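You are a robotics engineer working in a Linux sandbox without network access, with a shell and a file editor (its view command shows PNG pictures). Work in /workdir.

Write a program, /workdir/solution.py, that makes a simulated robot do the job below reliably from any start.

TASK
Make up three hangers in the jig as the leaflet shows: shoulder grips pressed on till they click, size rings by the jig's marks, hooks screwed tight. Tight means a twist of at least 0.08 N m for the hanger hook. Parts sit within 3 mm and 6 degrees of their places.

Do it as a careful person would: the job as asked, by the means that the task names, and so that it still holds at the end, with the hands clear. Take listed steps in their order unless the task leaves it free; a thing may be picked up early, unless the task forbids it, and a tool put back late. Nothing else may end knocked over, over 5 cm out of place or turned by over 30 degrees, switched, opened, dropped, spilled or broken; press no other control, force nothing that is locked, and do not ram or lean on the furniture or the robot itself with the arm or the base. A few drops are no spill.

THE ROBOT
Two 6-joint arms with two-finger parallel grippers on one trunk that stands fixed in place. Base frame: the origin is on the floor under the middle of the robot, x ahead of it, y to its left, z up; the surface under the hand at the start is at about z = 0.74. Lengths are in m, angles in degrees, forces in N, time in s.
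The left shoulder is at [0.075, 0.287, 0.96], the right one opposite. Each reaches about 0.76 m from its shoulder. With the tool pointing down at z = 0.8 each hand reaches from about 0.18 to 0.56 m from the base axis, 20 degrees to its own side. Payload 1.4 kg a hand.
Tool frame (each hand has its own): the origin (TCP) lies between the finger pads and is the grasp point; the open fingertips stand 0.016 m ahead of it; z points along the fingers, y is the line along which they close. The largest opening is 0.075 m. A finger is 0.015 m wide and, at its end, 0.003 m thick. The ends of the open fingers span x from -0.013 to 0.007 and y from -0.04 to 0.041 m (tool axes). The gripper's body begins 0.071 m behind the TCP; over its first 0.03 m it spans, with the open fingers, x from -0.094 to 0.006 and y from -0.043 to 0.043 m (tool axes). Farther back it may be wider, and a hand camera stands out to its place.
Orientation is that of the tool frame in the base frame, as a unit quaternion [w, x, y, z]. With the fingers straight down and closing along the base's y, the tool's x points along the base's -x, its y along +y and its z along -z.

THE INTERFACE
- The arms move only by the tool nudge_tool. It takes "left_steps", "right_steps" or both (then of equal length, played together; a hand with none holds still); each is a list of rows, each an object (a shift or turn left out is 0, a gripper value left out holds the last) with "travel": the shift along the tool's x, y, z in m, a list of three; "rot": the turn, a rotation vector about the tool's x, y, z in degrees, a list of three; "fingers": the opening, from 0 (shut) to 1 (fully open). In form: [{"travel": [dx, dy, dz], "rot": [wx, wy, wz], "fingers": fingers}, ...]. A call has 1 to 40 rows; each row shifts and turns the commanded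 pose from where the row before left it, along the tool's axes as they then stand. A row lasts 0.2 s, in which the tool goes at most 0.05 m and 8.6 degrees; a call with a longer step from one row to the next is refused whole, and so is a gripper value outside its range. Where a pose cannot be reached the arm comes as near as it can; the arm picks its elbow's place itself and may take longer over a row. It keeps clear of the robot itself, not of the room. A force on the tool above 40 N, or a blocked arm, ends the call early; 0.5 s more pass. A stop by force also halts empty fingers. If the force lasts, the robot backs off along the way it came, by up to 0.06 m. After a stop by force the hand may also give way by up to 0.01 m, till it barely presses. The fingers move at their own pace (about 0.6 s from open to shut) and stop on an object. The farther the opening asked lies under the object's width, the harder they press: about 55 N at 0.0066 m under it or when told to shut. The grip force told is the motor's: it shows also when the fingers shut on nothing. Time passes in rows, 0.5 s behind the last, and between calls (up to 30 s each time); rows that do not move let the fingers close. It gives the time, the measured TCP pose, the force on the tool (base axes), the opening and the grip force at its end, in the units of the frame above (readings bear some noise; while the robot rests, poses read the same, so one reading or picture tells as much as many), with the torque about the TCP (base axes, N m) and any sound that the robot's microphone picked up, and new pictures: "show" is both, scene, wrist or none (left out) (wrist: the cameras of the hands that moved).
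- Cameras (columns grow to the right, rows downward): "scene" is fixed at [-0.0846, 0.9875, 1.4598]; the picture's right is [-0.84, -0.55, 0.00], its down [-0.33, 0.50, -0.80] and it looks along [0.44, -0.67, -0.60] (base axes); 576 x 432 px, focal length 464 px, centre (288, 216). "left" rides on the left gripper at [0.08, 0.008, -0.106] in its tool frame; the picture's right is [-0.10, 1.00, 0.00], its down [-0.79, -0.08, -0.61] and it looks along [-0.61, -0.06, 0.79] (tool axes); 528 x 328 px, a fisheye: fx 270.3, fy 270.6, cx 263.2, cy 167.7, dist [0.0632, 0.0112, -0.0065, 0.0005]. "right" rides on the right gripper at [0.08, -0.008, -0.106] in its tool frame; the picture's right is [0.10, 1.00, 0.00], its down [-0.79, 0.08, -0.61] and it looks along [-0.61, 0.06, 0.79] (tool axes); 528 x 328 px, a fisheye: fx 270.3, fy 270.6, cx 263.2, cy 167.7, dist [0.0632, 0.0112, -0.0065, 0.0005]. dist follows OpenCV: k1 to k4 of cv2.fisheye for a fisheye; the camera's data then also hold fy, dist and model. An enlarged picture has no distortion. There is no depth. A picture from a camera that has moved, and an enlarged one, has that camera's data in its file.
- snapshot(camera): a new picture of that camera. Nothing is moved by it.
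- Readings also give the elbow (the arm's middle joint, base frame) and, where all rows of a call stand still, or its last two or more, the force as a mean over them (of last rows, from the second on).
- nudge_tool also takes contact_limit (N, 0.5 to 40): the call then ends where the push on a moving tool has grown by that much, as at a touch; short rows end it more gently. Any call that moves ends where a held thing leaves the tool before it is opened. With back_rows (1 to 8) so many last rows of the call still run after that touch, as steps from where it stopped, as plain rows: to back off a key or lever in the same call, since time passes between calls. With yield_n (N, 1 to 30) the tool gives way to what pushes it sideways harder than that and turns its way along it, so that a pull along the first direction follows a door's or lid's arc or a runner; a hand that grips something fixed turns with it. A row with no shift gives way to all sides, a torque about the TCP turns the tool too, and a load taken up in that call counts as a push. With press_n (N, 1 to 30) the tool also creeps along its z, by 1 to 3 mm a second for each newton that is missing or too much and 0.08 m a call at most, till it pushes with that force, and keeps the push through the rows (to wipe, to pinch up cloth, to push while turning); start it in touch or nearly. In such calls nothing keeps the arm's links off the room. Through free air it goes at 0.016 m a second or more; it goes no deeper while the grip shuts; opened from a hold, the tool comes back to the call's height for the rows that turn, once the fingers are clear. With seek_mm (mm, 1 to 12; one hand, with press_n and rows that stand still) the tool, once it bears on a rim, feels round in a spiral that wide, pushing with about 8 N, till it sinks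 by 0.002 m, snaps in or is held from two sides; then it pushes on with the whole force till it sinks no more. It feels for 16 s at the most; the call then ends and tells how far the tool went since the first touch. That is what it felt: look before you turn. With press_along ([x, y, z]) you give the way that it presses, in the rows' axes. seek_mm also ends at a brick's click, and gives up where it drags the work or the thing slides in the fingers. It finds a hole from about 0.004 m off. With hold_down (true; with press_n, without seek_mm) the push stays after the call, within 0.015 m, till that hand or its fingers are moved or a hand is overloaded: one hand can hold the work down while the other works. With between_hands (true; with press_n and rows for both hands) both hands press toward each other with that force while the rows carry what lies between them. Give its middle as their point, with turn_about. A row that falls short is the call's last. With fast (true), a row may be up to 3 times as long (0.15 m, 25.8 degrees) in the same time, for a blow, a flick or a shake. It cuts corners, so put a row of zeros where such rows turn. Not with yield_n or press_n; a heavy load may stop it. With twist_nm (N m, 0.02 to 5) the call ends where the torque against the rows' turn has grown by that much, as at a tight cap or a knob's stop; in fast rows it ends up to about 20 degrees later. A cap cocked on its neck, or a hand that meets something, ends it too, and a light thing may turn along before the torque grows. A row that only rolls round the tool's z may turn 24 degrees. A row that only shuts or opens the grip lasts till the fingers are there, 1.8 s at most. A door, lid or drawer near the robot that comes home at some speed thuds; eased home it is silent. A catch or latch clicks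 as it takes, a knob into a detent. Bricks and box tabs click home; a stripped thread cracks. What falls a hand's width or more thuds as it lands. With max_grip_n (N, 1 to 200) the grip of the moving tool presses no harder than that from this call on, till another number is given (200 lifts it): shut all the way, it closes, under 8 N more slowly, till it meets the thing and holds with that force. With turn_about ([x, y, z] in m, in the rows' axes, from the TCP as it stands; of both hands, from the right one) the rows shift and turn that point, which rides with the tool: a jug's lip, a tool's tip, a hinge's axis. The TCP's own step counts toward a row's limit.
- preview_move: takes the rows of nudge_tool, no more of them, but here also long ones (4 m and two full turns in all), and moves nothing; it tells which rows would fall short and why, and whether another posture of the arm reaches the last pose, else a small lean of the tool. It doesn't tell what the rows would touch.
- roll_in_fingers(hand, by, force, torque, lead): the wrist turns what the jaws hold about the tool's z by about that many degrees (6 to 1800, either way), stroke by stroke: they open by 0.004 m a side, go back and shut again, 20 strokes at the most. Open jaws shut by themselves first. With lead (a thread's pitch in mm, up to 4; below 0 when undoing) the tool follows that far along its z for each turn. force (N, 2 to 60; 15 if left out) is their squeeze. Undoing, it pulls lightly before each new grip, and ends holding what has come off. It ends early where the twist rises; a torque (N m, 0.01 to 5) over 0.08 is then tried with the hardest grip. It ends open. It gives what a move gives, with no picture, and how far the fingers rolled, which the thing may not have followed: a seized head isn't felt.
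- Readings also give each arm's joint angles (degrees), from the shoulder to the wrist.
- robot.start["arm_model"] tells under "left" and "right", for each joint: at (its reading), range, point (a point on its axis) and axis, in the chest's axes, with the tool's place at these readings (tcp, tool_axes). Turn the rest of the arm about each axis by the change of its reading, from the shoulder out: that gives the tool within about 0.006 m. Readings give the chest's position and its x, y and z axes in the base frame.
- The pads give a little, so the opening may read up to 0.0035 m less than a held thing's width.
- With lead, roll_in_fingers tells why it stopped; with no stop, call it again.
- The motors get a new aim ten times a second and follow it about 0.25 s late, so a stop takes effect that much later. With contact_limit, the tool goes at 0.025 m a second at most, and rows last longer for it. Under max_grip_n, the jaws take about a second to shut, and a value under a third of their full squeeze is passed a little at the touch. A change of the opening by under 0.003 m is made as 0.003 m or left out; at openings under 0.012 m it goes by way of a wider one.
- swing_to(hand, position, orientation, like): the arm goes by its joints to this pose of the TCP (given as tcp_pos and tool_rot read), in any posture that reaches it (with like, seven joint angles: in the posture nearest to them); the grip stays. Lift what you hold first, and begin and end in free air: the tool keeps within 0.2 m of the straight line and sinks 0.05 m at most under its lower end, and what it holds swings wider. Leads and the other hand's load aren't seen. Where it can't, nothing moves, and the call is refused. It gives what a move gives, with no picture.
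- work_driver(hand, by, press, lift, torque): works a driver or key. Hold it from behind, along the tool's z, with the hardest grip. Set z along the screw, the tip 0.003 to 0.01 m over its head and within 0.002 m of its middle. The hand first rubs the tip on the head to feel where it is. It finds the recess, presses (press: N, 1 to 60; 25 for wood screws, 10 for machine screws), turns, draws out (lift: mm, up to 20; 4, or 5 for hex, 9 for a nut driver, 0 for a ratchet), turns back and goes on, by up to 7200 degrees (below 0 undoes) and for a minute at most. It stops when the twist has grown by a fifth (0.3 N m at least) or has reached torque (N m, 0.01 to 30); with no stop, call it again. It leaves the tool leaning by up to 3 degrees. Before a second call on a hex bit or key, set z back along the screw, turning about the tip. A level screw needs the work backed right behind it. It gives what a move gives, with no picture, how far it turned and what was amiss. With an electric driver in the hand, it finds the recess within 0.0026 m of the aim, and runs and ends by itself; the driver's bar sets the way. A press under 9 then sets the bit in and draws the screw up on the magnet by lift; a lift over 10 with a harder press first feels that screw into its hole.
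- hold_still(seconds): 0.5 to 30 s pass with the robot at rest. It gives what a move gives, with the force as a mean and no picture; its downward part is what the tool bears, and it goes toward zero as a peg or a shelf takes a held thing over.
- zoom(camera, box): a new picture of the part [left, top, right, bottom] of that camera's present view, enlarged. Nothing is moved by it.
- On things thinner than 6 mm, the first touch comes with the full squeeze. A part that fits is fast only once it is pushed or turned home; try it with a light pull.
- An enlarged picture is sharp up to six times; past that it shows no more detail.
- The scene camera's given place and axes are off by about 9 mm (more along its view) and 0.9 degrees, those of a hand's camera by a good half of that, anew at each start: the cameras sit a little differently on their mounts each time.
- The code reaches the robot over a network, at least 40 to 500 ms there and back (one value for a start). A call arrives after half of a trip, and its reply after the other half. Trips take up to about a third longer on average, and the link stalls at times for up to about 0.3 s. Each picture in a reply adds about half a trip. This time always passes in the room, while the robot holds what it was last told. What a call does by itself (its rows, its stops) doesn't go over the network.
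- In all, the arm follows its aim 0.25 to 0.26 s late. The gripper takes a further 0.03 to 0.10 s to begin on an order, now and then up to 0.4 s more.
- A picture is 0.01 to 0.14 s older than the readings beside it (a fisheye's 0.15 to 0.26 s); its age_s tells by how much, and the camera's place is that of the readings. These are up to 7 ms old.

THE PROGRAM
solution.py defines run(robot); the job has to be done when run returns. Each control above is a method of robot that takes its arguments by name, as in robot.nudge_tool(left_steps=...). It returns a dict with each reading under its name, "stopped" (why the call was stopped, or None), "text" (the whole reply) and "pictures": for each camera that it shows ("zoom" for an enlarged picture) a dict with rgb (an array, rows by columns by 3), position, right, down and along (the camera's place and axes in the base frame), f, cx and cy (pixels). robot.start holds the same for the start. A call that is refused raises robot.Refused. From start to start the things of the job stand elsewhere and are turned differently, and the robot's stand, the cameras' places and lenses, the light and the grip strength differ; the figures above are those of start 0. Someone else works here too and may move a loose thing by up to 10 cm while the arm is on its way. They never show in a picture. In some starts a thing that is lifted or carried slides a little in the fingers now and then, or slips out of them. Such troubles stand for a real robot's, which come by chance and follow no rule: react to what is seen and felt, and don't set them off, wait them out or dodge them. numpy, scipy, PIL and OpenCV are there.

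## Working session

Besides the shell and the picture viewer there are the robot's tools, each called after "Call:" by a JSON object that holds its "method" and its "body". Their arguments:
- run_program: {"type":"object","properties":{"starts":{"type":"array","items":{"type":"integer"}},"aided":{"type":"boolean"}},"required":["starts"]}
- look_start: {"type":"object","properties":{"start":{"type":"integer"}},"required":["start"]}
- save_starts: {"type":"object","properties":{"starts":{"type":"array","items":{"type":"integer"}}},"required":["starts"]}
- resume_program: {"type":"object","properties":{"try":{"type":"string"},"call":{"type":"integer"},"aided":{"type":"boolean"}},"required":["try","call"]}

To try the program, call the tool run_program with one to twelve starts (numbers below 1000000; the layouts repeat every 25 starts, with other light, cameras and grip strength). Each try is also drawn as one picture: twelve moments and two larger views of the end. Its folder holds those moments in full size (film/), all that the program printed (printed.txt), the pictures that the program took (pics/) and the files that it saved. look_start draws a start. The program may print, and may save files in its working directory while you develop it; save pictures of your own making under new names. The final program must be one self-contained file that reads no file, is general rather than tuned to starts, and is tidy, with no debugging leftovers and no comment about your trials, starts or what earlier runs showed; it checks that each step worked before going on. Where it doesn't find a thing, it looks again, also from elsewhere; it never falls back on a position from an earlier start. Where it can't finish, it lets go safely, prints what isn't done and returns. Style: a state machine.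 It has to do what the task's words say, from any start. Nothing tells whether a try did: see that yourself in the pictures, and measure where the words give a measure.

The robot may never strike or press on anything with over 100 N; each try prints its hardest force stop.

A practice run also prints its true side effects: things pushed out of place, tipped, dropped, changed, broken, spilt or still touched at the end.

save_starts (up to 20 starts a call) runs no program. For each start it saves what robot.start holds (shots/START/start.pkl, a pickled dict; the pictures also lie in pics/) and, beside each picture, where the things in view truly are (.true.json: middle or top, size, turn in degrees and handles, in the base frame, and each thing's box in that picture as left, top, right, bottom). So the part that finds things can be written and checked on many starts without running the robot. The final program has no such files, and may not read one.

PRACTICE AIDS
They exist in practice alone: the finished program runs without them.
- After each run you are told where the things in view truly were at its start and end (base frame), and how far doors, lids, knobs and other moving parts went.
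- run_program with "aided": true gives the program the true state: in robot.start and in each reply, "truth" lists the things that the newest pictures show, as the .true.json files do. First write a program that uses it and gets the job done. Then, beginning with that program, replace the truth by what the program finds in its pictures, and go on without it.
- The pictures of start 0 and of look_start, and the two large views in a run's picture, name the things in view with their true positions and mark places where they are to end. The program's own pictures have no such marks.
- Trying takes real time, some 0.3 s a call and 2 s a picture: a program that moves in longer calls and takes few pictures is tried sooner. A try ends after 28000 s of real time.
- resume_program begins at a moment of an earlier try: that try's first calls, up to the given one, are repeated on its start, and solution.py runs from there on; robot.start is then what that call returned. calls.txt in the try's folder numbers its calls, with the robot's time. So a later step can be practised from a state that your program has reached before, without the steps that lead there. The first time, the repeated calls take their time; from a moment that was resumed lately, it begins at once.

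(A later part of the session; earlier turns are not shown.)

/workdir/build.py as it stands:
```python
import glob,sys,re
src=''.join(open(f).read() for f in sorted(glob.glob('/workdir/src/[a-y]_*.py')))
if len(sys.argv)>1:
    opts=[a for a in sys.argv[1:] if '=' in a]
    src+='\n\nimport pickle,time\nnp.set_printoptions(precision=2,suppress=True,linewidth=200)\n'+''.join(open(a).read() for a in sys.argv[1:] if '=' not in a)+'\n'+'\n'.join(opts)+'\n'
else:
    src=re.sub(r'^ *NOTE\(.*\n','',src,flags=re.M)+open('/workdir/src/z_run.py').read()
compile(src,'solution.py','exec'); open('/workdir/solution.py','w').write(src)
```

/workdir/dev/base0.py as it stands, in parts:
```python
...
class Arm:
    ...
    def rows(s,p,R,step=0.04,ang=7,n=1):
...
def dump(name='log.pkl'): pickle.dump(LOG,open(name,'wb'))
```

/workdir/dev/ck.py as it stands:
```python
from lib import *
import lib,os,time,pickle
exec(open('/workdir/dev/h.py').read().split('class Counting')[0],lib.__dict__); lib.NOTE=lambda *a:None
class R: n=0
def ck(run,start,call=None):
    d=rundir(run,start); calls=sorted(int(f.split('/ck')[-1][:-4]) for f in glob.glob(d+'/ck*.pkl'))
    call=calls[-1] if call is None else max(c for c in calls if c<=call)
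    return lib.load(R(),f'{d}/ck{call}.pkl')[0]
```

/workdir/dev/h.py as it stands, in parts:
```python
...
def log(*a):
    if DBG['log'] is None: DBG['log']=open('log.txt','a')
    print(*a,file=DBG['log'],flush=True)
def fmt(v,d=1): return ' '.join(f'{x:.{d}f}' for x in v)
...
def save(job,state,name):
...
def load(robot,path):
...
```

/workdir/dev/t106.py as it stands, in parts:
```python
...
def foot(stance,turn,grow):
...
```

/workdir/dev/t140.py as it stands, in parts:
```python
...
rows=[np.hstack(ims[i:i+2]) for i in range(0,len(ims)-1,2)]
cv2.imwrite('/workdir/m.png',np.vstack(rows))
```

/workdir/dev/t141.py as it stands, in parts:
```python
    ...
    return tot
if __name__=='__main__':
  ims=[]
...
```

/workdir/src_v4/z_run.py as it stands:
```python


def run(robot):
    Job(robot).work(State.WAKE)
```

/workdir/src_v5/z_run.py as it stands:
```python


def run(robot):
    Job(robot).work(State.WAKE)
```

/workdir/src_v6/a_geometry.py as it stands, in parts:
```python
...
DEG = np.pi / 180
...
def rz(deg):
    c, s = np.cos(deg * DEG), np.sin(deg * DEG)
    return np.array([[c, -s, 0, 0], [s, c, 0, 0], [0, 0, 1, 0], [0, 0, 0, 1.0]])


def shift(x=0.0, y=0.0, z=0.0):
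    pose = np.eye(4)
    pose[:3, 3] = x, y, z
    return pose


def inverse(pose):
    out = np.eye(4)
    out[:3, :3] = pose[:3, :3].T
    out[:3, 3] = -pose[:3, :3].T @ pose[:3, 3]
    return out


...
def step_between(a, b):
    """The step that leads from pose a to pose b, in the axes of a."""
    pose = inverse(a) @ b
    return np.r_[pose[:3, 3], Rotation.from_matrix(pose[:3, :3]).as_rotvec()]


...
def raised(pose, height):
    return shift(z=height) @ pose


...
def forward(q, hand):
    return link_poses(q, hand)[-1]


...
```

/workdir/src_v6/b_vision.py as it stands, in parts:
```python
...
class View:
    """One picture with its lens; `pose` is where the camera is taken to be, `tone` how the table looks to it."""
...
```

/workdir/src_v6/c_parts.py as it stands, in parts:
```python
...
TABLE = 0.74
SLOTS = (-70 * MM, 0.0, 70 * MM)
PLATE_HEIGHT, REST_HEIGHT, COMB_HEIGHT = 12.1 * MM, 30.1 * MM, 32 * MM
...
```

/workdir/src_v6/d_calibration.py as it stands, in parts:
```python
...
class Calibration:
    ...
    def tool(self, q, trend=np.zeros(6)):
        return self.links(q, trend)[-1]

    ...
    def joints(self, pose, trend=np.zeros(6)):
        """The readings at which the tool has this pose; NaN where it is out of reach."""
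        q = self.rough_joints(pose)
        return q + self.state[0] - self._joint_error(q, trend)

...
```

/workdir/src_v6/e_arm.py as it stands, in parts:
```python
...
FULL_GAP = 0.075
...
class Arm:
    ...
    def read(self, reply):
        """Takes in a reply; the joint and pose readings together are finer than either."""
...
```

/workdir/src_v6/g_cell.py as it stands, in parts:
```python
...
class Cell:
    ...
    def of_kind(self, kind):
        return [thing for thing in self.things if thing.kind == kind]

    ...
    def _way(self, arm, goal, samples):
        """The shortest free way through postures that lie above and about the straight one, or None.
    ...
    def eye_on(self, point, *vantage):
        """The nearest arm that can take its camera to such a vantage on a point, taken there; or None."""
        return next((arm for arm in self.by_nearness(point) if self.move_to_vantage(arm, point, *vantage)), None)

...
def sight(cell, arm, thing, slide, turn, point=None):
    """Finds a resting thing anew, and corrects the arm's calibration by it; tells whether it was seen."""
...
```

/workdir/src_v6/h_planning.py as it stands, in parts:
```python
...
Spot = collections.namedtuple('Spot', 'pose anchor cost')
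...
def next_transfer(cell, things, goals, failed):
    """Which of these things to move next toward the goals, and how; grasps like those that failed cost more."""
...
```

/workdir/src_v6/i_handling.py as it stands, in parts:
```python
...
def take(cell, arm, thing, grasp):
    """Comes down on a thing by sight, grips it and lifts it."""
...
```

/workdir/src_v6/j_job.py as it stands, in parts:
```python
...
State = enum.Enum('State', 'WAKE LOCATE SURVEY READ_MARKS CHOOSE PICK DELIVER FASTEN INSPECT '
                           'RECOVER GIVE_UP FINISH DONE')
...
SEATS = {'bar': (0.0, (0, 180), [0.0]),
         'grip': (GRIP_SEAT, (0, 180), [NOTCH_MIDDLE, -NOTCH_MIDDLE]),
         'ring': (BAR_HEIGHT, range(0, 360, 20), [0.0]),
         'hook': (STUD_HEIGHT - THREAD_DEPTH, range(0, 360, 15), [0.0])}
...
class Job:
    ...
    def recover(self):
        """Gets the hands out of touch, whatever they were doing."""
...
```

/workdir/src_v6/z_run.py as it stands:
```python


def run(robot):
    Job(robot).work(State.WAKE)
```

```bash
cd /workdir && cat > dev/xdrop.py <<'E'
# dev only: lets each hook go a little above the holder and records views of where it lands
def drop_load(arm,cell,goal,rnd):
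    path=next(filter(None,(cell._way(arm,goal,s) for s in (0,60,250))))
    z0=arm.tool[2,3]; want=z0+rnd.uniform(0.018,0.04); rows=[]; pose=forward(arm.aim,arm.hand); last=arm.aim; done=False
    for aim in path:
        n=int(np.linalg.norm(forward(aim,arm.hand)[:3,3]-forward(last,arm.hand)[:3,3])/0.012+abs(aim-last).max()/4)+2
        for q in np.linspace(last,aim,n)[1:]:
            if not done:
                before,pose=pose,forward(q,arm.hand); st=step_between(before,pose)
                rows.append({'travel':st[:3].tolist(),'rot':(st[3:]/DEG).tolist()}); arm.aim=q
                done=arm.model.tool(q)[2,3]>want or len(rows)>7
        last=aim
    rows[-1]['fingers']=min(1,(arm.gap+0.012)/FULL_GAP)
    lost,arm.load=arm.load,None
    reply=arm.robot.nudge_tool(**{arm.hand+'_steps':rows+[{},{},{}]}); arm.read(reply)
    log('DROP at',fmt(arm.tool[:3,3],3),'rows',len(rows),reply.get('heard'))
    return lost
def PEEK(tag,a):
    if tag!='state' or a[1] is not State.READ_MARKS: return
    job=a[0]; cell=job.cell; rnd=np.random.default_rng(int(cell.jig.pose[0,3]*1e6)); data=[]
    for slot in (2,1,0):
        hooks=cell.of_kind('hook')
        pose=cell.jig.pose@shift(SLOTS[slot],0,REST_HEIGHT+SEATS['hook'][0])
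        goals=[Spot(pose@rz(t),cell.jig,0.0) for t in range(0,360,15)]
        try:
            t=next_transfer(cell,hooks,goals,[]); foot=t.thing.pose.copy()
            take(cell,t.arm,t.thing,t.grasp)
            lost=drop_load(t.arm,cell,t.arm.joints(raised(t.spot.pose@inverse(t.arm.hold),0.04)),rnd)
        except Trouble as e:
            log('trouble',e); job.recover(); break
        cell.things.remove(lost); job.recover(); views=[]
        point=np.r_[foot[:2,3],TABLE]
        for look in ((0.3,10,0),(0.26,40,45),(0.26,40,-45)):
            arm=cell.eye_on(point,*look)
            if not arm: continue
            sight(cell,arm,cell.of_kind('holder')[0],1,1)
            views.append((arm.hand,arm.q.copy(),arm.tool,arm.gap,vars(arm.look()),vars(arm.look(point,0.11))))
        for v in views:
            for d in v[4:]: d.pop('smooth')
        data.append(dict(foot=foot,w=t.grasp.width,views=views,things=[(x.kind,x.pose.copy()) for x in [cell.jig]+cell.things]))
        pickle.dump(data,open('drops.pkl','wb'))
    save(job,State.CHOOSE,f'ck{cell.robot.n}.pkl')
    raise Stop
E
python3 build.py dev/h.py dev/xdrop.py
```

```text
(no output)
```

Call:
{"method": "run_program", "body": {"starts": [75,76,78,80,82,83,84,85,86,87,88,95]}}

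```text
start 75: the program ran to its end; ended at 223 s after 197 calls; force stops 0; side effects: none; picture: runs/046_start75/film.png
truly, at the start (base frame, m): hanger bar middle [0.416, 0.489, 0.746], turned -177.0 degrees; red size ring middle [0.272, -0.26, 0.747], turned -74.0 degrees; hanger bar middle [0.413, 0.645, 0.746], turned 174.0 degrees; green size ring middle [0.3, -0.168, 0.747], turned 92.0 degrees; hanger bar middle [0.411, -0.052, 0.746], turned 3.0 degrees; yellow size ring middle [0.319, -0.21, 0.747], turned -114.0 degrees; hanger hook middle [0.57, -0.222, 0.794], turned -92.0 degrees; shoulder grip middle [0.246, 0.37, 0.748], turned -170.0 degrees; shoulder grip middle [0.263, 0.311, 0.748], turned 101.0 degrees; hanger hook middle [0.5, -0.22, 0.794], turned -92.0 degrees; shoulder grip middle [0.285, 0.253, 0.748], turned -109.0 degrees; shoulder grip middle [0.246, 0.145, 0.748], turned -146.0 degrees; hanger hook middle [0.43, -0.218, 0.794], turned -92.0 degrees; shoulder grip middle [0.312, 0.183, 0.748], turned 148.0 degrees; shoulder grip middle [0.256, 0.071, 0.748], turned -119.0 degrees; hook holder middle [0.5, -0.22, 0.751], turned -92.0 degrees
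truly, at the end (base frame, m): hanger bar middle [0.416, 0.489, 0.746], turned -177.0 degrees; red size ring middle [0.272, -0.26, 0.747], turned -74.0 degrees; hanger bar middle [0.413, 0.645, 0.746], turned 174.0 degrees; green size ring middle [0.3, -0.168, 0.747], turned 92.0 degrees; hanger bar middle [0.411, -0.052, 0.746], turned 3.0 degrees; yellow size ring middle [0.319, -0.21, 0.747], turned -114.0 degrees; hanger hook middle [0.581, -0.133, 0.748], turned -7.0 degrees; shoulder grip middle [0.246, 0.37, 0.748], turned -170.0 degrees; shoulder grip middle [0.263, 0.311, 0.748], turned 101.0 degrees; hanger hook middle [0.566, -0.158, 0.745], turned -28.0 degrees; shoulder grip middle [0.285, 0.253, 0.748], turned -109.0 degrees; shoulder grip middle [0.246, 0.145, 0.748], turned -146.0 degrees; hanger hook middle [0.484, -0.154, 0.744], turned -17.0 degrees; shoulder grip middle [0.312, 0.183, 0.748], turned 148.0 degrees; shoulder grip middle [0.256, 0.071, 0.748], turned -119.0 degrees; hook holder middle [0.499, -0.22, 0.751], turned -92.0 degrees
calls 197 cpu 35 done 0 MB 166

start 76: the program ran to its end; ended at 245 s after 195 calls; force stops 0; side effects: none; picture: runs/046_start76/film.png
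truly, at the start (base frame, m): hanger bar middle [0.6, 0.349, 0.746], turned -178.0 degrees; red size ring middle [0.446, -0.389, 0.747], turned 17.0 degrees; hanger bar middle [0.578, 0.48, 0.746], turned 179.0 degrees; green size ring middle [0.392, -0.306, 0.747], turned 146.0 degrees; hanger bar middle [0.573, -0.203, 0.746], turned -1.0 degrees; yellow size ring middle [0.512, -0.426, 0.747], turned -67.0 degrees; hanger hook middle [0.648, -0.313, 0.794], turned -91.0 degrees; shoulder grip middle [0.385, 0.252, 0.748], turned -84.0 degrees; shoulder grip middle [0.436, 0.238, 0.748], turned 166.0 degrees; hanger hook middle [0.578, -0.312, 0.794], turned -91.0 degrees; shoulder grip middle [0.443, 0.091, 0.748], turned -126.0 degrees; shoulder grip middle [0.376, 0.093, 0.748], turned -49.0 degrees; hanger hook middle [0.508, -0.312, 0.794], turned -91.0 degrees; shoulder grip middle [0.406, 0.028, 0.748], turned 171.0 degrees; shoulder grip middle [0.397, -0.022, 0.748], turned 70.0 degrees; hook holder middle [0.578, -0.312, 0.751], turned -91.0 degrees
truly, at the end (base frame, m): hanger bar middle [0.6, 0.349, 0.746], turned -178.0 degrees; red size ring middle [0.446, -0.389, 0.747], turned 17.0 degrees; hanger bar middle [0.578, 0.48, 0.746], turned 179.0 degrees; green size ring middle [0.392, -0.306, 0.747], turned 146.0 degrees; hanger bar middle [0.573, -0.202, 0.746], turned -1.0 degrees; yellow size ring middle [0.512, -0.426, 0.747], turned -67.0 degrees; hanger hook middle [0.671, -0.232, 0.747], turned -26.0 degrees; shoulder grip middle [0.385, 0.252, 0.748], turned -84.0 degrees; shoulder grip middle [0.436, 0.238, 0.748], turned 166.0 degrees; hanger hook middle [0.603, -0.273, 0.751], turned -16.0 degrees; shoulder grip middle [0.443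, 0.091, 0.748], turned -126.0 degrees; shoulder grip middle [0.376, 0.093, 0.748], turned -49.0 degrees; hanger hook middle [0.499, -0.245, 0.749], turned 178.0 degrees; shoulder grip middle [0.406, 0.028, 0.748], turned 171.0 degrees; shoulder grip middle [0.397, -0.022, 0.748], turned 70.0 degrees; hook holder middle [0.577, -0.312, 0.751], turned -91.0 degrees
calls 195 cpu 36 done 0 MB 165

start 78: the program ran to its end; ended at 233 s after 195 calls; force stops 0; side effects: none; picture: runs/046_start78/film.png
truly, at the start (base frame, m): hanger bar middle [0.418, 0.49, 0.746], turned 180.0 degrees; red size ring middle [0.32, -0.209, 0.747], turned -144.0 degrees; hanger bar middle [0.436, 0.64, 0.746], turned -175.0 degrees; green size ring middle [0.258, -0.267, 0.747], turned -145.0 degrees; hanger bar middle [0.42, -0.065, 0.746], turned -2.0 degrees; yellow size ring middle [0.323, -0.285, 0.747], turned 48.0 degrees; hanger hook middle [0.551, -0.2, 0.794], turned -59.0 degrees; shoulder grip middle [0.291, 0.334, 0.748], turned -32.0 degrees; shoulder grip middle [0.232, 0.361, 0.748], turned 133.0 degrees; hanger hook middle [0.491, -0.236, 0.794], turned -59.0 degrees; shoulder grip middle [0.268, 0.27, 0.748], turned -132.0 degrees; shoulder grip middle [0.219, 0.219, 0.748], turned -158.0 degrees; hanger hook middle [0.431, -0.272, 0.794], turned -59.0 degrees; shoulder grip middle [0.262, 0.116, 0.748], turned -118.0 degrees; shoulder grip middle [0.275, 0.022, 0.748], turned 176.0 degrees; hook holder middle [0.491, -0.236, 0.751], turned -59.0 degrees
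truly, at the end (base frame, m): hanger bar middle [0.418, 0.49, 0.746], turned 180.0 degrees; red size ring middle [0.32, -0.209, 0.747], turned -144.0 degrees; hanger bar middle [0.436, 0.64, 0.746], turned -175.0 degrees; green size ring middle [0.258, -0.267, 0.747], turned -145.0 degrees; hanger bar middle [0.42, -0.065, 0.746], turned -2.0 degrees; yellow size ring middle [0.323, -0.285, 0.747], turned 48.0 degrees; hanger hook middle [0.571, -0.103, 0.744], turned 6.0 degrees; shoulder grip middle [0.291, 0.334, 0.748], turned -32.0 degrees; shoulder grip middle [0.232, 0.361, 0.748], turned 133.0 degrees; hanger hook middle [0.459, -0.238, 0.752], turned -141.0 degrees; shoulder grip middle [0.268, 0.27, 0.748], turned -132.0 degrees; shoulder grip middle [0.219, 0.219, 0.748], turned -158.0 degrees; hanger hook middle [0.372, -0.252, 0.744], turned 40.0 degrees; shoulder grip middle [0.262, 0.116, 0.748], turned -118.0 degrees; shoulder grip middle [0.275, 0.022, 0.748], turned 176.0 degrees; hook holder middle [0.491, -0.236, 0.751], turned -59.0 degrees
calls 195 cpu 37 done 0 MB 163

start 80: the program ran to its end; ended at 242 s after 198 calls; force stops 0; side effects: none; picture: runs/046_start80/film.png
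truly, at the start (base frame, m): hanger bar middle [0.525, 0.504, 0.746], turned 180.0 degrees; red size ring middle [0.476, -0.183, 0.747], turned -20.0 degrees; hanger bar middle [0.555, 0.649, 0.746], turned -168.0 degrees; green size ring middle [0.415, -0.252, 0.747], turned -163.0 degrees; hanger bar middle [0.516, -0.088, 0.746], turned 2.0 degrees; yellow size ring middle [0.371, -0.173, 0.747], turned -92.0 degrees; hanger hook middle [0.689, -0.187, 0.794], turned -87.0 degrees; shoulder grip middle [0.389, 0.298, 0.748], turned 141.0 degrees; shoulder grip middle [0.406, 0.396, 0.748], turned 169.0 degrees; hanger hook middle [0.62, -0.19, 0.794], turned -87.0 degrees; shoulder grip middle [0.34, 0.367, 0.748], turned -114.0 degrees; shoulder grip middle [0.362, 0.196, 0.748], turned 20.0 degrees; hanger hook middle [0.55, -0.193, 0.794], turned -87.0 degrees; shoulder grip middle [0.397, 0.141, 0.748], turned 129.0 degrees; shoulder grip middle [0.33, 0.088, 0.748], turned 88.0 degrees; scrap tray middle [0.52, -0.62, 0.755], turned -90.0 degrees
truly, at the end (base frame, m): hanger bar middle [0.525, 0.504, 0.746], turned 180.0 degrees; red size ring middle [0.476, -0.183, 0.747], turned -20.0 degrees; hanger bar middle [0.555, 0.649, 0.746], turned -168.0 degrees; green size ring middle [0.415, -0.252, 0.747], turned -163.0 degrees; hanger bar middle [0.516, -0.088, 0.746], turned 2.0 degrees; yellow size ring middle [0.371, -0.173, 0.747], turned -92.0 degrees; hanger hook middle [0.706, -0.099, 0.744], turned -25.0 degrees; shoulder grip middle [0.389, 0.298, 0.748], turned 141.0 degrees; shoulder grip middle [0.406, 0.396, 0.748], turned 169.0 degrees; hanger hook middle [0.635, -0.14, 0.782], turned -78.0 degrees; shoulder grip middle [0.34, 0.367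, 0.748], turned -114.0 degrees; shoulder grip middle [0.362, 0.196, 0.748], turned 20.0 degrees; hanger hook middle [0.54, -0.114, 0.752], turned -6.0 degrees; shoulder grip middle [0.397, 0.141, 0.748], turned 129.0 degrees; shoulder grip middle [0.33, 0.088, 0.748], turned 88.0 degrees; hook holder middle [0.618, -0.19, 0.751], turned -87.0 degrees
calls 198 cpu 35 done 0 MB 164

start 82: the program ran to its end; ended at 289 s after 192 calls; force stops 0; side effects: none; picture: runs/046_start82/film.png
truly, at the start (base frame, m): hanger bar middle [0.425, 0.654, 0.746], turned 180.0 degrees; red size ring middle [0.313, -0.017, 0.747], turned -133.0 degrees; hanger bar middle [0.437, 0.78, 0.746], turned -179.0 degrees; green size ring middle [0.318, -0.103, 0.747], turned 131.0 degrees; hanger bar middle [0.416, 0.092, 0.746], turned 1.0 degrees; yellow size ring middle [0.388, -0.08, 0.747], turned -159.0 degrees; hanger hook middle [0.604, -0.016, 0.794], turned -90.0 degrees; shoulder grip middle [0.271, 0.477, 0.748], turned -1.0 degrees; shoulder grip middle [0.268, 0.542, 0.748], turned 107.0 degrees; hanger hook middle [0.534, -0.016, 0.794], turned -90.0 degrees; shoulder grip middle [0.295, 0.323, 0.748], turned -152.0 degrees; shoulder grip middle [0.229, 0.402, 0.748], turned 126.0 degrees; hanger hook middle [0.464, -0.015, 0.794], turned -90.0 degrees; shoulder grip middle [0.291, 0.39, 0.748], turned -139.0 degrees; shoulder grip middle [0.281, 0.249, 0.748], turned -81.0 degrees; scrap tray middle [0.42, -0.47, 0.755], turned -90.0 degrees
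truly, at the end (base frame, m): hanger bar middle [0.425, 0.654, 0.746], turned 180.0 degrees; red size ring middle [0.313, -0.017, 0.747], turned -133.0 degrees; hanger bar middle [0.437, 0.78, 0.746], turned -179.0 degrees; hanger bar middle [0.416, 0.092, 0.746], turned 1.0 degrees; hanger hook middle [0.56, 0.048, 0.744], turned -110.0 degrees; shoulder grip middle [0.271, 0.477, 0.748], turned -1.0 degrees; shoulder grip middle [0.268, 0.542, 0.748], turned 107.0 degrees; hanger hook middle [0.476, 0.032, 0.746], turned -89.0 degrees; shoulder grip middle [0.295, 0.323, 0.748], turned -152.0 degrees; shoulder grip middle [0.229, 0.402, 0.748], turned 126.0 degrees; hanger hook middle [0.445, 0.032, 0.746], turned -79.0 degrees; shoulder grip middle [0.291, 0.39, 0.748], turned -139.0 degrees; shoulder grip middle [0.281, 0.249, 0.748], turned -81.0 degrees; hook holder middle [0.533, -0.015, 0.751], turned -90.0 degrees; hanger leaflet middle [0.739, 0.319, 0.873], turned -86.0 degrees
calls 192 cpu 40 done 0 MB 162

start 83: the program ran to its end; ended at 266 s after 200 calls; force stops 0; side effects: none; picture: runs/046_start83/film.png
truly, at the start (base frame, m): hanger bar middle [0.407, 0.599, 0.746], turned 179.0 degrees; red size ring middle [0.41, -0.143, 0.747], turned 110.0 degrees; hanger bar middle [0.525, 0.738, 0.746], turned -178.0 degrees; green size ring middle [0.287, -0.092, 0.747], turned 145.0 degrees; hanger bar middle [0.427, 0.001, 0.746], turned 2.0 degrees; yellow size ring middle [0.468, -0.201, 0.747], turned 37.0 degrees; shoulder grip middle [0.262, 0.5, 0.748], turned 55.0 degrees; shoulder grip middle [0.258, 0.393, 0.748], turned -146.0 degrees; hanger hook middle [0.596, -0.113, 0.794], turned -95.0 degrees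; shoulder grip middle [0.258, 0.319, 0.748], turned 76.0 degrees; shoulder grip middle [0.312, 0.321, 0.748], turned 103.0 degrees; hanger hook middle [0.527, -0.106, 0.794], turned -95.0 degrees; shoulder grip middle [0.272, 0.221, 0.748], turned -61.0 degrees; shoulder grip middle [0.253, 0.11, 0.748], turned 81.0 degrees; scrap tray middle [0.42, -0.52, 0.755], turned -90.0 degrees
truly, at the end (base frame, m): hanger bar middle [0.407, 0.599, 0.746], turned 179.0 degrees; red size ring middle [0.41, -0.143, 0.747], turned 110.0 degrees; hanger bar middle [0.525, 0.738, 0.746], turned -178.0 degrees; hanger bar middle [0.427, 0.001, 0.746], turned 2.0 degrees; yellow size ring middle [0.468, -0.201, 0.747], turned 37.0 degrees; hanger hook middle [0.694, -0.054, 0.744], turned -21.0 degrees; shoulder grip middle [0.262, 0.5, 0.748], turned 55.0 degrees; shoulder grip middle [0.258, 0.393, 0.748], turned -146.0 degrees; hanger hook middle [0.556, 0.044, 0.753], turned 163.0 degrees; shoulder grip middle [0.258, 0.319, 0.748], turned 76.0 degrees; shoulder grip middle [0.312, 0.321, 0.748], turned 103.0 degrees; hanger hook middle [0.541, -0.041, 0.782], turned -95.0 degrees; shoulder grip middle [0.272, 0.221, 0.748], turned -61.0 degrees; shoulder grip middle [0.253, 0.11, 0.748], turned 81.0 degrees; hook holder middle [0.594, -0.113, 0.751], turned -96.0 degrees
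calls 200 cpu 44 done 0 MB 164

start 84: the program ran to its end; ended at 295 s after 193 calls; force stops 0; side effects: none; picture: runs/046_start84/film.png
truly, at the start (base frame, m): hanger bar middle [0.557, 0.44, 0.746], turned 178.0 degrees; red size ring middle [0.392, -0.223, 0.747], turned -18.0 degrees; hanger bar middle [0.595, 0.58, 0.746], turned 178.0 degrees; green size ring middle [0.459, -0.339, 0.747], turned -161.0 degrees; hanger bar middle [0.573, -0.11, 0.746], turned 0.0 degrees; yellow size ring middle [0.559, -0.188, 0.747], turned -166.0 degrees; hanger hook middle [0.636, -0.241, 0.794], turned -88.0 degrees; shoulder grip middle [0.442, 0.282, 0.748], turned 28.0 degrees; shoulder grip middle [0.395, 0.197, 0.748], turned -147.0 degrees; hanger hook middle [0.566, -0.244, 0.794], turned -88.0 degrees; shoulder grip middle [0.469, 0.204, 0.748], turned 70.0 degrees; shoulder grip middle [0.442, 0.114, 0.748], turned 35.0 degrees; hanger hook middle [0.496, -0.246, 0.794], turned -88.0 degrees; shoulder grip middle [0.397, 0.062, 0.748], turned 11.0 degrees; shoulder grip middle [0.432, 0.0, 0.748], turned 172.0 degrees; scrap tray middle [0.57, -0.67, 0.755], turned -90.0 degrees
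truly, at the end (base frame, m): hanger bar middle [0.557, 0.44, 0.746], turned 178.0 degrees; red size ring middle [0.372, -0.208, 0.747], turned -84.0 degrees; hanger bar middle [0.595, 0.58, 0.746], turned 178.0 degrees; green size ring middle [0.459, -0.339, 0.747], turned -161.0 degrees; hanger bar middle [0.573, -0.109, 0.746], turned 1.0 degrees; yellow size ring middle [0.559, -0.188, 0.747], turned -166.0 degrees; hanger hook middle [0.677, -0.166, 0.744], turned -22.0 degrees; shoulder grip middle [0.442, 0.282, 0.748], turned 28.0 degrees; shoulder grip middle [0.395, 0.197, 0.748], turned -147.0 degrees; hanger hook middle [0.622, -0.178, 0.744], turned -25.0 degrees; shoulder grip middle [0.469, 0.204, 0.748], turned 70.0 degrees; shoulder grip middle [0.442, 0.114, 0.748], turned 35.0 degrees; hanger hook middle [0.413, -0.248, 0.744], turned -86.0 degrees; shoulder grip middle [0.397, 0.062, 0.748], turned 11.0 degrees; shoulder grip middle [0.432, 0.0, 0.748], turned 172.0 degrees; hook holder middle [0.566, -0.243, 0.751], turned -88.0 degrees
calls 193 cpu 32 done 0 MB 165

start 85: the program ran to its end; ended at 215 s after 193 calls; force stops 0; side effects: none; picture: runs/046_start85/film.png
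truly, at the start (base frame, m): hanger bar middle [0.51, 0.496, 0.746], turned -179.0 degrees; red size ring middle [0.352, -0.194, 0.747], turned 49.0 degrees; hanger bar middle [0.488, 0.65, 0.746], turned -179.0 degrees; green size ring middle [0.312, -0.338, 0.747], turned 101.0 degrees; hanger bar middle [0.47, -0.068, 0.746], turned -1.0 degrees; yellow size ring middle [0.423, -0.221, 0.747], turned -4.0 degrees; hanger hook middle [0.655, -0.169, 0.794], turned -61.0 degrees; shoulder grip middle [0.337, 0.379, 0.748], turned -36.0 degrees; shoulder grip middle [0.34, 0.328, 0.748], turned -84.0 degrees; hanger hook middle [0.594, -0.203, 0.794], turned -61.0 degrees; shoulder grip middle [0.293, 0.224, 0.748], turned 87.0 degrees; shoulder grip middle [0.351, 0.271, 0.748], turned 113.0 degrees; hanger hook middle [0.533, -0.236, 0.794], turned -61.0 degrees; shoulder grip middle [0.35, 0.133, 0.748], turned -117.0 degrees; shoulder grip middle [0.305, 0.047, 0.748], turned -111.0 degrees; hook holder middle [0.594, -0.202, 0.751], turned -61.0 degrees
truly, at the end (base frame, m): hanger bar middle [0.51, 0.496, 0.746], turned -179.0 degrees; red size ring middle [0.352, -0.194, 0.747], turned 49.0 degrees; hanger bar middle [0.488, 0.65, 0.746], turned -179.0 degrees; green size ring middle [0.312, -0.338, 0.747], turned 101.0 degrees; hanger bar middle [0.47, -0.068, 0.746], turned 0.0 degrees; yellow size ring middle [0.423, -0.221, 0.747], turned -4.0 degrees; hanger hook middle [0.646, -0.069, 0.75], turned 1.0 degrees; shoulder grip middle [0.337, 0.379, 0.748], turned -36.0 degrees; shoulder grip middle [0.34, 0.328, 0.748], turned -84.0 degrees; hanger hook middle [0.535, -0.194, 0.751], turned -97.0 degrees; shoulder grip middle [0.293, 0.224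, 0.748], turned 87.0 degrees; shoulder grip middle [0.351, 0.271, 0.748], turned 113.0 degrees; hanger hook middle [0.545, -0.175, 0.752], turned 0.0 degrees; shoulder grip middle [0.35, 0.133, 0.748], turned -117.0 degrees; shoulder grip middle [0.305, 0.047, 0.748], turned -111.0 degrees; hook holder middle [0.593, -0.202, 0.751], turned -61.0 degrees
calls 193 cpu 41 done 0 MB 164

start 86: the program ran to its end; ended at 222 s after 193 calls; force stops 0; side effects: none; picture: runs/046_start86/film.png
truly, at the start (base frame, m): hanger bar middle [0.52, 0.502, 0.746], turned -180.0 degrees; red size ring middle [0.376, -0.139, 0.747], turned 168.0 degrees; hanger bar middle [0.512, 0.651, 0.746], turned 174.0 degrees; green size ring middle [0.371, -0.188, 0.747], turned 152.0 degrees; hanger bar middle [0.462, -0.048, 0.746], turned 1.0 degrees; yellow size ring middle [0.456, -0.196, 0.747], turned 89.0 degrees; hanger hook middle [0.715, -0.17, 0.794], turned -70.0 degrees; shoulder grip middle [0.309, 0.349, 0.748], turned -80.0 degrees; shoulder grip middle [0.357, 0.293, 0.748], turned 19.0 degrees; hanger hook middle [0.65, -0.195, 0.794], turned -70.0 degrees; shoulder grip middle [0.313, 0.209, 0.748], turned -12.0 degrees; shoulder grip middle [0.368, 0.191, 0.748], turned -135.0 degrees; hanger hook middle [0.584, -0.219, 0.794], turned -70.0 degrees; shoulder grip middle [0.366, 0.106, 0.748], turned 0.0 degrees; shoulder grip middle [0.3, 0.055, 0.748], turned -164.0 degrees; scrap tray middle [0.47, -0.62, 0.755], turned -90.0 degrees
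truly, at the end (base frame, m): hanger bar middle [0.52, 0.502, 0.746], turned -180.0 degrees; red size ring middle [0.376, -0.139, 0.747], turned 168.0 degrees; hanger bar middle [0.512, 0.651, 0.746], turned 174.0 degrees; green size ring middle [0.371, -0.188, 0.747], turned 152.0 degrees; hanger bar middle [0.462, -0.048, 0.746], turned 1.0 degrees; yellow size ring middle [0.456, -0.196, 0.747], turned 89.0 degrees; hanger hook middle [0.666, -0.154, 0.753], turned -31.0 degrees; shoulder grip middle [0.309, 0.349, 0.748], turned -80.0 degrees; shoulder grip middle [0.357, 0.293, 0.748], turned 19.0 degrees; hanger hook middle [0.608, -0.141, 0.744], turned -140.0 degrees; shoulder grip middle [0.313, 0.209, 0.748], turned -12.0 degrees; shoulder grip middle [0.368, 0.191, 0.748], turned -135.0 degrees; hanger hook middle [0.596, -0.133, 0.747], turned 11.0 degrees; shoulder grip middle [0.366, 0.106, 0.748], turned 0.0 degrees; shoulder grip middle [0.3, 0.055, 0.748], turned -164.0 degrees; hook holder middle [0.647, -0.195, 0.751], turned -70.0 degrees
calls 193 cpu 50 done 0 MB 164

start 87: the program ran to its end; ended at 272 s after 204 calls; force stops 0; side effects: none; picture: runs/046_start87/film.png
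truly, at the start (base frame, m): hanger bar middle [0.475, 0.654, 0.746], turned 180.0 degrees; red size ring middle [0.451, -0.19, 0.747], turned 135.0 degrees; hanger bar middle [0.521, 0.786, 0.746], turned 170.0 degrees; green size ring middle [0.303, -0.023, 0.747], turned 118.0 degrees; hanger bar middle [0.475, 0.085, 0.746], turned 0.0 degrees; yellow size ring middle [0.438, -0.125, 0.747], turned -56.0 degrees; hanger hook middle [0.6, -0.019, 0.794], turned -90.0 degrees; shoulder grip middle [0.298, 0.573, 0.748], turned -154.0 degrees; shoulder grip middle [0.341, 0.475, 0.748], turned 168.0 degrees; hanger hook middle [0.53, -0.019, 0.794], turned -90.0 degrees; shoulder grip middle [0.286, 0.387, 0.748], turned -13.0 degrees; shoulder grip middle [0.35, 0.363, 0.748], turned 104.0 degrees; hanger hook middle [0.46, -0.02, 0.794], turned -90.0 degrees; shoulder grip middle [0.296, 0.317, 0.748], turned 71.0 degrees; shoulder grip middle [0.303, 0.193, 0.748], turned -11.0 degrees; scrap tray middle [0.47, -0.47, 0.755], turned -90.0 degrees
truly, at the end (base frame, m): hanger bar middle [0.475, 0.654, 0.746], turned 180.0 degrees; red size ring middle [0.451, -0.19, 0.747], turned 135.0 degrees; hanger bar middle [0.521, 0.786, 0.746], turned 170.0 degrees; green size ring middle [0.303, -0.023, 0.747], turned 118.0 degrees; hanger bar middle [0.475, 0.085, 0.746], turned 0.0 degrees; yellow size ring middle [0.438, -0.125, 0.747], turned -56.0 degrees; hanger hook middle [0.592, 0.023, 0.782], turned -87.0 degrees; shoulder grip middle [0.298, 0.573, 0.748], turned -154.0 degrees; shoulder grip middle [0.341, 0.475, 0.748], turned 168.0 degrees; hanger hook middle [0.535, 0.041, 0.782], turned -91.0 degrees; shoulder grip middle [0.286, 0.387, 0.748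], turned -13.0 degrees; shoulder grip middle [0.35, 0.363, 0.748], turned 104.0 degrees; hanger hook middle [0.483, 0.029, 0.782], turned -87.0 degrees; shoulder grip middle [0.296, 0.317, 0.748], turned 71.0 degrees; shoulder grip middle [0.303, 0.193, 0.748], turned -11.0 degrees; hook holder middle [0.529, -0.018, 0.751], turned -89.0 degrees
calls 204 cpu 44 done 0 MB 165

start 88: the program ran to its end; ended at 122 s after 86 calls; force stops 0; side effects: hanger hook2 is still touched; picture: runs/046_start88/film.png
truly, at the start (base frame, m): hanger bar middle [0.525, 0.504, 0.746], turned 180.0 degrees; red size ring middle [0.369, -0.19, 0.747], turned 152.0 degrees; hanger bar middle [0.616, 0.613, 0.746], turned -179.0 degrees; green size ring middle [0.431, -0.234, 0.747], turned 121.0 degrees; hanger bar middle [0.501, -0.051, 0.746], turned -1.0 degrees; yellow size ring middle [0.48, -0.157, 0.747], turned -17.0 degrees; hanger hook middle [0.626, -0.234, 0.794], turned -99.0 degrees; shoulder grip middle [0.378, 0.317, 0.748], turned -30.0 degrees; shoulder grip middle [0.35, 0.389, 0.748], turned 12.0 degrees; hanger hook middle [0.557, -0.222, 0.794], turned -99.0 degrees; shoulder grip middle [0.397, 0.203, 0.748], turned -76.0 degrees; shoulder grip middle [0.347, 0.214, 0.748], turned 66.0 degrees; hanger hook middle [0.488, -0.211, 0.794], turned -99.0 degrees; shoulder grip middle [0.373, 0.136, 0.748], turned -88.0 degrees; shoulder grip middle [0.335, 0.038, 0.748], turned 117.0 degrees; scrap tray middle [0.52, -0.62, 0.755], turned -90.0 degrees
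truly, at the end (base frame, m): hanger bar middle [0.525, 0.504, 0.746], turned 180.0 degrees; red size ring middle [0.369, -0.19, 0.747], turned 152.0 degrees; hanger bar middle [0.616, 0.613, 0.746], turned -179.0 degrees; green size ring middle [0.431, -0.234, 0.747], turned 121.0 degrees; hanger bar middle [0.501, -0.051, 0.746], turned -1.0 degrees; yellow size ring middle [0.48, -0.157, 0.747], turned -17.0 degrees; hanger hook middle [0.625, -0.235, 0.794], turned -96.0 degrees; shoulder grip middle [0.378, 0.317, 0.748], turned -30.0 degrees; shoulder grip middle [0.35, 0.389, 0.748], turned 12.0 degrees; hanger hook middle [0.556, -0.228, 0.794], turned -96.0 degrees; shoulder grip middle [0.397, 0.203, 0.748], turned -76.0 degrees; shoulder grip middle [0.347, 0.214, 0.748], turned 66.0 degrees; hanger hook middle [0.49, -0.22, 0.794], turned -39.0 degrees; shoulder grip middle [0.373, 0.136, 0.748], turned -88.0 degrees; shoulder grip middle [0.335, 0.038, 0.748], turned 117.0 degrees; hook holder middle [0.556, -0.228, 0.751], turned -96.0 degrees
calls 86 cpu 27 done 0 MB 154

start 95: the program ran to its end; ended at 259 s after 206 calls; force stops 0; side effects: none; picture: runs/046_start95/film.png
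truly, at the start (base frame, m): hanger bar middle [0.471, 0.497, 0.746], turned 179.0 degrees; red size ring middle [0.396, -0.193, 0.747], turned -6.0 degrees; hanger bar middle [0.548, 0.647, 0.746], turned 173.0 degrees; green size ring middle [0.402, -0.134, 0.747], turned 152.0 degrees; hanger bar middle [0.532, -0.052, 0.746], turned -1.0 degrees; yellow size ring middle [0.348, -0.253, 0.747], turned -175.0 degrees; hanger hook middle [0.639, -0.205, 0.794], turned -79.0 degrees; shoulder grip middle [0.307, 0.351, 0.748], turned -128.0 degrees; shoulder grip middle [0.363, 0.355, 0.748], turned -173.0 degrees; hanger hook middle [0.57, -0.218, 0.794], turned -79.0 degrees; shoulder grip middle [0.296, 0.264, 0.748], turned -115.0 degrees; shoulder grip middle [0.333, 0.2, 0.748], turned -44.0 degrees; hanger hook middle [0.501, -0.231, 0.794], turned -79.0 degrees; shoulder grip middle [0.342, 0.131, 0.748], turned 4.0 degrees; shoulder grip middle [0.288, 0.138, 0.748], turned 3.0 degrees; hook holder middle [0.57, -0.218, 0.751], turned -79.0 degrees
truly, at the end (base frame, m): hanger bar middle [0.471, 0.497, 0.746], turned 179.0 degrees; red size ring middle [0.396, -0.193, 0.747], turned -6.0 degrees; hanger bar middle [0.548, 0.647, 0.746], turned 173.0 degrees; green size ring middle [0.402, -0.134, 0.747], turned 152.0 degrees; hanger bar middle [0.532, -0.052, 0.746], turned -1.0 degrees; yellow size ring middle [0.348, -0.253, 0.747], turned -175.0 degrees; hanger hook middle [0.659, -0.114, 0.744], turned -24.0 degrees; shoulder grip middle [0.307, 0.351, 0.748], turned -128.0 degrees; shoulder grip middle [0.363, 0.355, 0.748], turned -173.0 degrees; hanger hook middle [0.515, -0.193, 0.751], turned -119.0 degrees; shoulder grip middle [0.296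, 0.264, 0.748], turned -115.0 degrees; shoulder grip middle [0.333, 0.2, 0.748], turned -44.0 degrees; hanger hook middle [0.555, -0.145, 0.744], turned -18.0 degrees; shoulder grip middle [0.342, 0.131, 0.748], turned 4.0 degrees; shoulder grip middle [0.288, 0.138, 0.748], turned 3.0 degrees; hook holder middle [0.569, -0.218, 0.751], turned -79.0 degrees
calls 206 cpu 45 done 0 MB 164
```

```bash
cd /workdir; tail -22 runs/046_start88/log.txt | cut -c1-170; grep -h "DROP\|trouble" runs/046_start*/log.txt | head -40 | cut -c1-80 | paste - - - ; cd dev; cat > t144.py <<'E'
from ck import *
def drops():
    out=[]
    for f in sorted(glob.glob('/workdir/runs/046_start*/drops.pkl')):
        for k,d in enumerate(pickle.load(open(f,'rb'))):
            d['name']=f"{f.split('_start')[1][:2]}.{k}"; vs=[]
            for hand,q,tool,gap,whole,zoom in d['views']:
                pair=[]
                for x in (whole,zoom):
                    v=View.__new__(View); vars(v).update(x); v.smooth=cv2.GaussianBlur(v.rgb.astype(np.float32),(0,0),0.8); pair.append(v)
                vs.append((hand,q,tool,gap,*pair))
            d['views']=vs; out.append(d)
    return out
if __name__=='__main__':
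    D=drops(); ims=[]
    for d in D:
        im=cv2.resize(d['views'][0][5].rgb[:,:,::-1],(264,264),interpolation=cv2.INTER_AREA); cv2.putText(im,d['name']+f" w{d['w']*1000:.0f}",(3,15),0,.5,(0,0,255),1); ims.append(im)
    ims+=[ims[0]*0]*(-len(ims)%6)
    cv2.imwrite('/workdir/m.png',np.vstack([np.hstack(ims[i:i+6]) for i in range(0,len(ims),6)]))
E
python3 t144.py
```

```text
  o62 c61 r hook 0.38/232/0.68/2 BAD | 1.1 -0.0 -0.1 -0.1 -1.9 2.0
  o63 c61 r hook 0.77/242/0.87/1 | -0.2 -0.2 0.7 -0.1 0.2 0.7
  o64 c61 r hook 0.45/223/0.70/2 BAD | 1.2 -0.2 -0.3 -1.2 -1.2 -3.6
  o65 c61 r hook 0.34/238/0.56/0 BAD | -0.0 -0.2 0.5 -0.1 0.3 -1.3
  o66 c61 r hook 0.43/244/0.75/1 BAD | 0.2 -0.1 0.1 -0.2 1.3 -1.2
  o67 c61 r hook 0.92/240/0.96/2 | -0.5 -0.2 0.9 -0.0 0.0 0.3
  o68 c61 r hook 0.54/226/0.77/4 BAD | 1.6 -0.1 -0.5 -0.6 -2.3 -14.6
  o69 c62 r hook 0.34/214/0.63/0 BAD | 0.5 -0.2 0.4 -0.4 -0.1 4.8
  o70 c62 r hook 0.52/209/0.70/2 BAD | 1.5 0.2 -0.3 1.0 0.1 16.9
  o71 c62 r hook 0.87/210/0.95/1 | 0.0 -0.2 0.7 -0.0 0.2 0.2
  o72 c62 r hook 0.59/196/0.80/1 | 0.2 -0.2 0.5 -0.4 0.1 -4.8
  o73 c62 r hook 0.32/166/0.69/1 BAD | 1.2 0.1 0.1 0.8 -0.8 -1.1
  o74 c62 r hook 0.55/208/0.73/2 BAD | 0.3 -0.1 0.4 0.2 0.2 16.6
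  o75 c62 r hook 0.95/218/0.97/1 | -0.3 -0.2 0.9 0.0 -0.1 0.4
  o76 c62 r hook 0.60/214/0.75/2 | 2.1 0.0 -0.5 0.1 -1.3 -11.0
CHOOSE call 62 cpu 26 [the bar of the far hanger] 
  o77 c68 l hook 0.87/164/0.96/4 | 1.1 -0.2 5.2 -1.1 -0.2 -9.6
  o78 c71 l hook 0.85/216/0.97/2 | 0.4 0.7 -1.7 -0.4 1.0 0.3
  o79 c74 l hook 0.87/226/0.97/1 | -1.2 -1.3 -0.0 -0.7 0.9 0.0
  gap 3.0 off 0.4 -0.2 -0.7 0.3 0.4 0.0 q 59 62 70 -15 126 23
trouble the fingers did not get the hook
!! calls 86 cpu 27 done 0 MB 154
DROP at 0.501 -0.192 0.861 rows 8 None	DROP at 0.426 -0.189 0.860 rows 8 None	DROP at 0.530 -0.178 0.843 rows 8 None
DROP at 0.598 -0.285 0.865 rows 8 None	DROP at 0.533 -0.271 0.853 rows 8 None	DROP at 0.649 -0.235 0.838 rows 8 None
DROP at 0.481 -0.228 0.847 rows 3 None	DROP at 0.441 -0.231 0.849 rows 8 None	DROP at 0.537 -0.125 0.861 rows 8 None
DROP at 0.533 -0.162 0.834 rows 8 None	DROP at 0.635 -0.137 0.872 rows 8 None	DROP at 0.679 -0.117 0.836 rows 8 None
DROP at 0.464 0.048 0.855 rows 8 None	DROP at 0.510 0.062 0.853 rows 8 None	DROP at 0.574 0.030 0.852 rows 5 None
DROP at 0.519 -0.030 0.845 rows 8 None	DROP at 0.620 -0.085 0.865 rows 8 None	DROP at 0.563 -0.048 0.863 rows 8 None
DROP at 0.461 -0.244 0.861 rows 8 None	DROP at 0.634 -0.189 0.868 rows 8 None	DROP at 0.565 -0.191 0.858 rows 8 None
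DROP at 0.550 -0.211 0.868 rows 6 None	DROP at 0.510 -0.185 0.851 rows 8 None	DROP at 0.603 -0.101 0.837 rows 8 None
DROP at 0.591 -0.161 0.856 rows 8 None	DROP at 0.537 -0.154 0.855 rows 8 None	DROP at 0.634 -0.107 0.846 rows 8 None
DROP at 0.465 0.042 0.844 rows 8 None	DROP at 0.516 0.057 0.852 rows 8 None	DROP at 0.570 0.043 0.850 rows 6 None
trouble the fingers did not get the hook	DROP at 0.538 -0.228 0.865 rows 5 None	DROP at 0.511 -0.188 0.860 rows 8 None
DROP at 0.607 -0.142 0.834 rows 8 None		
```

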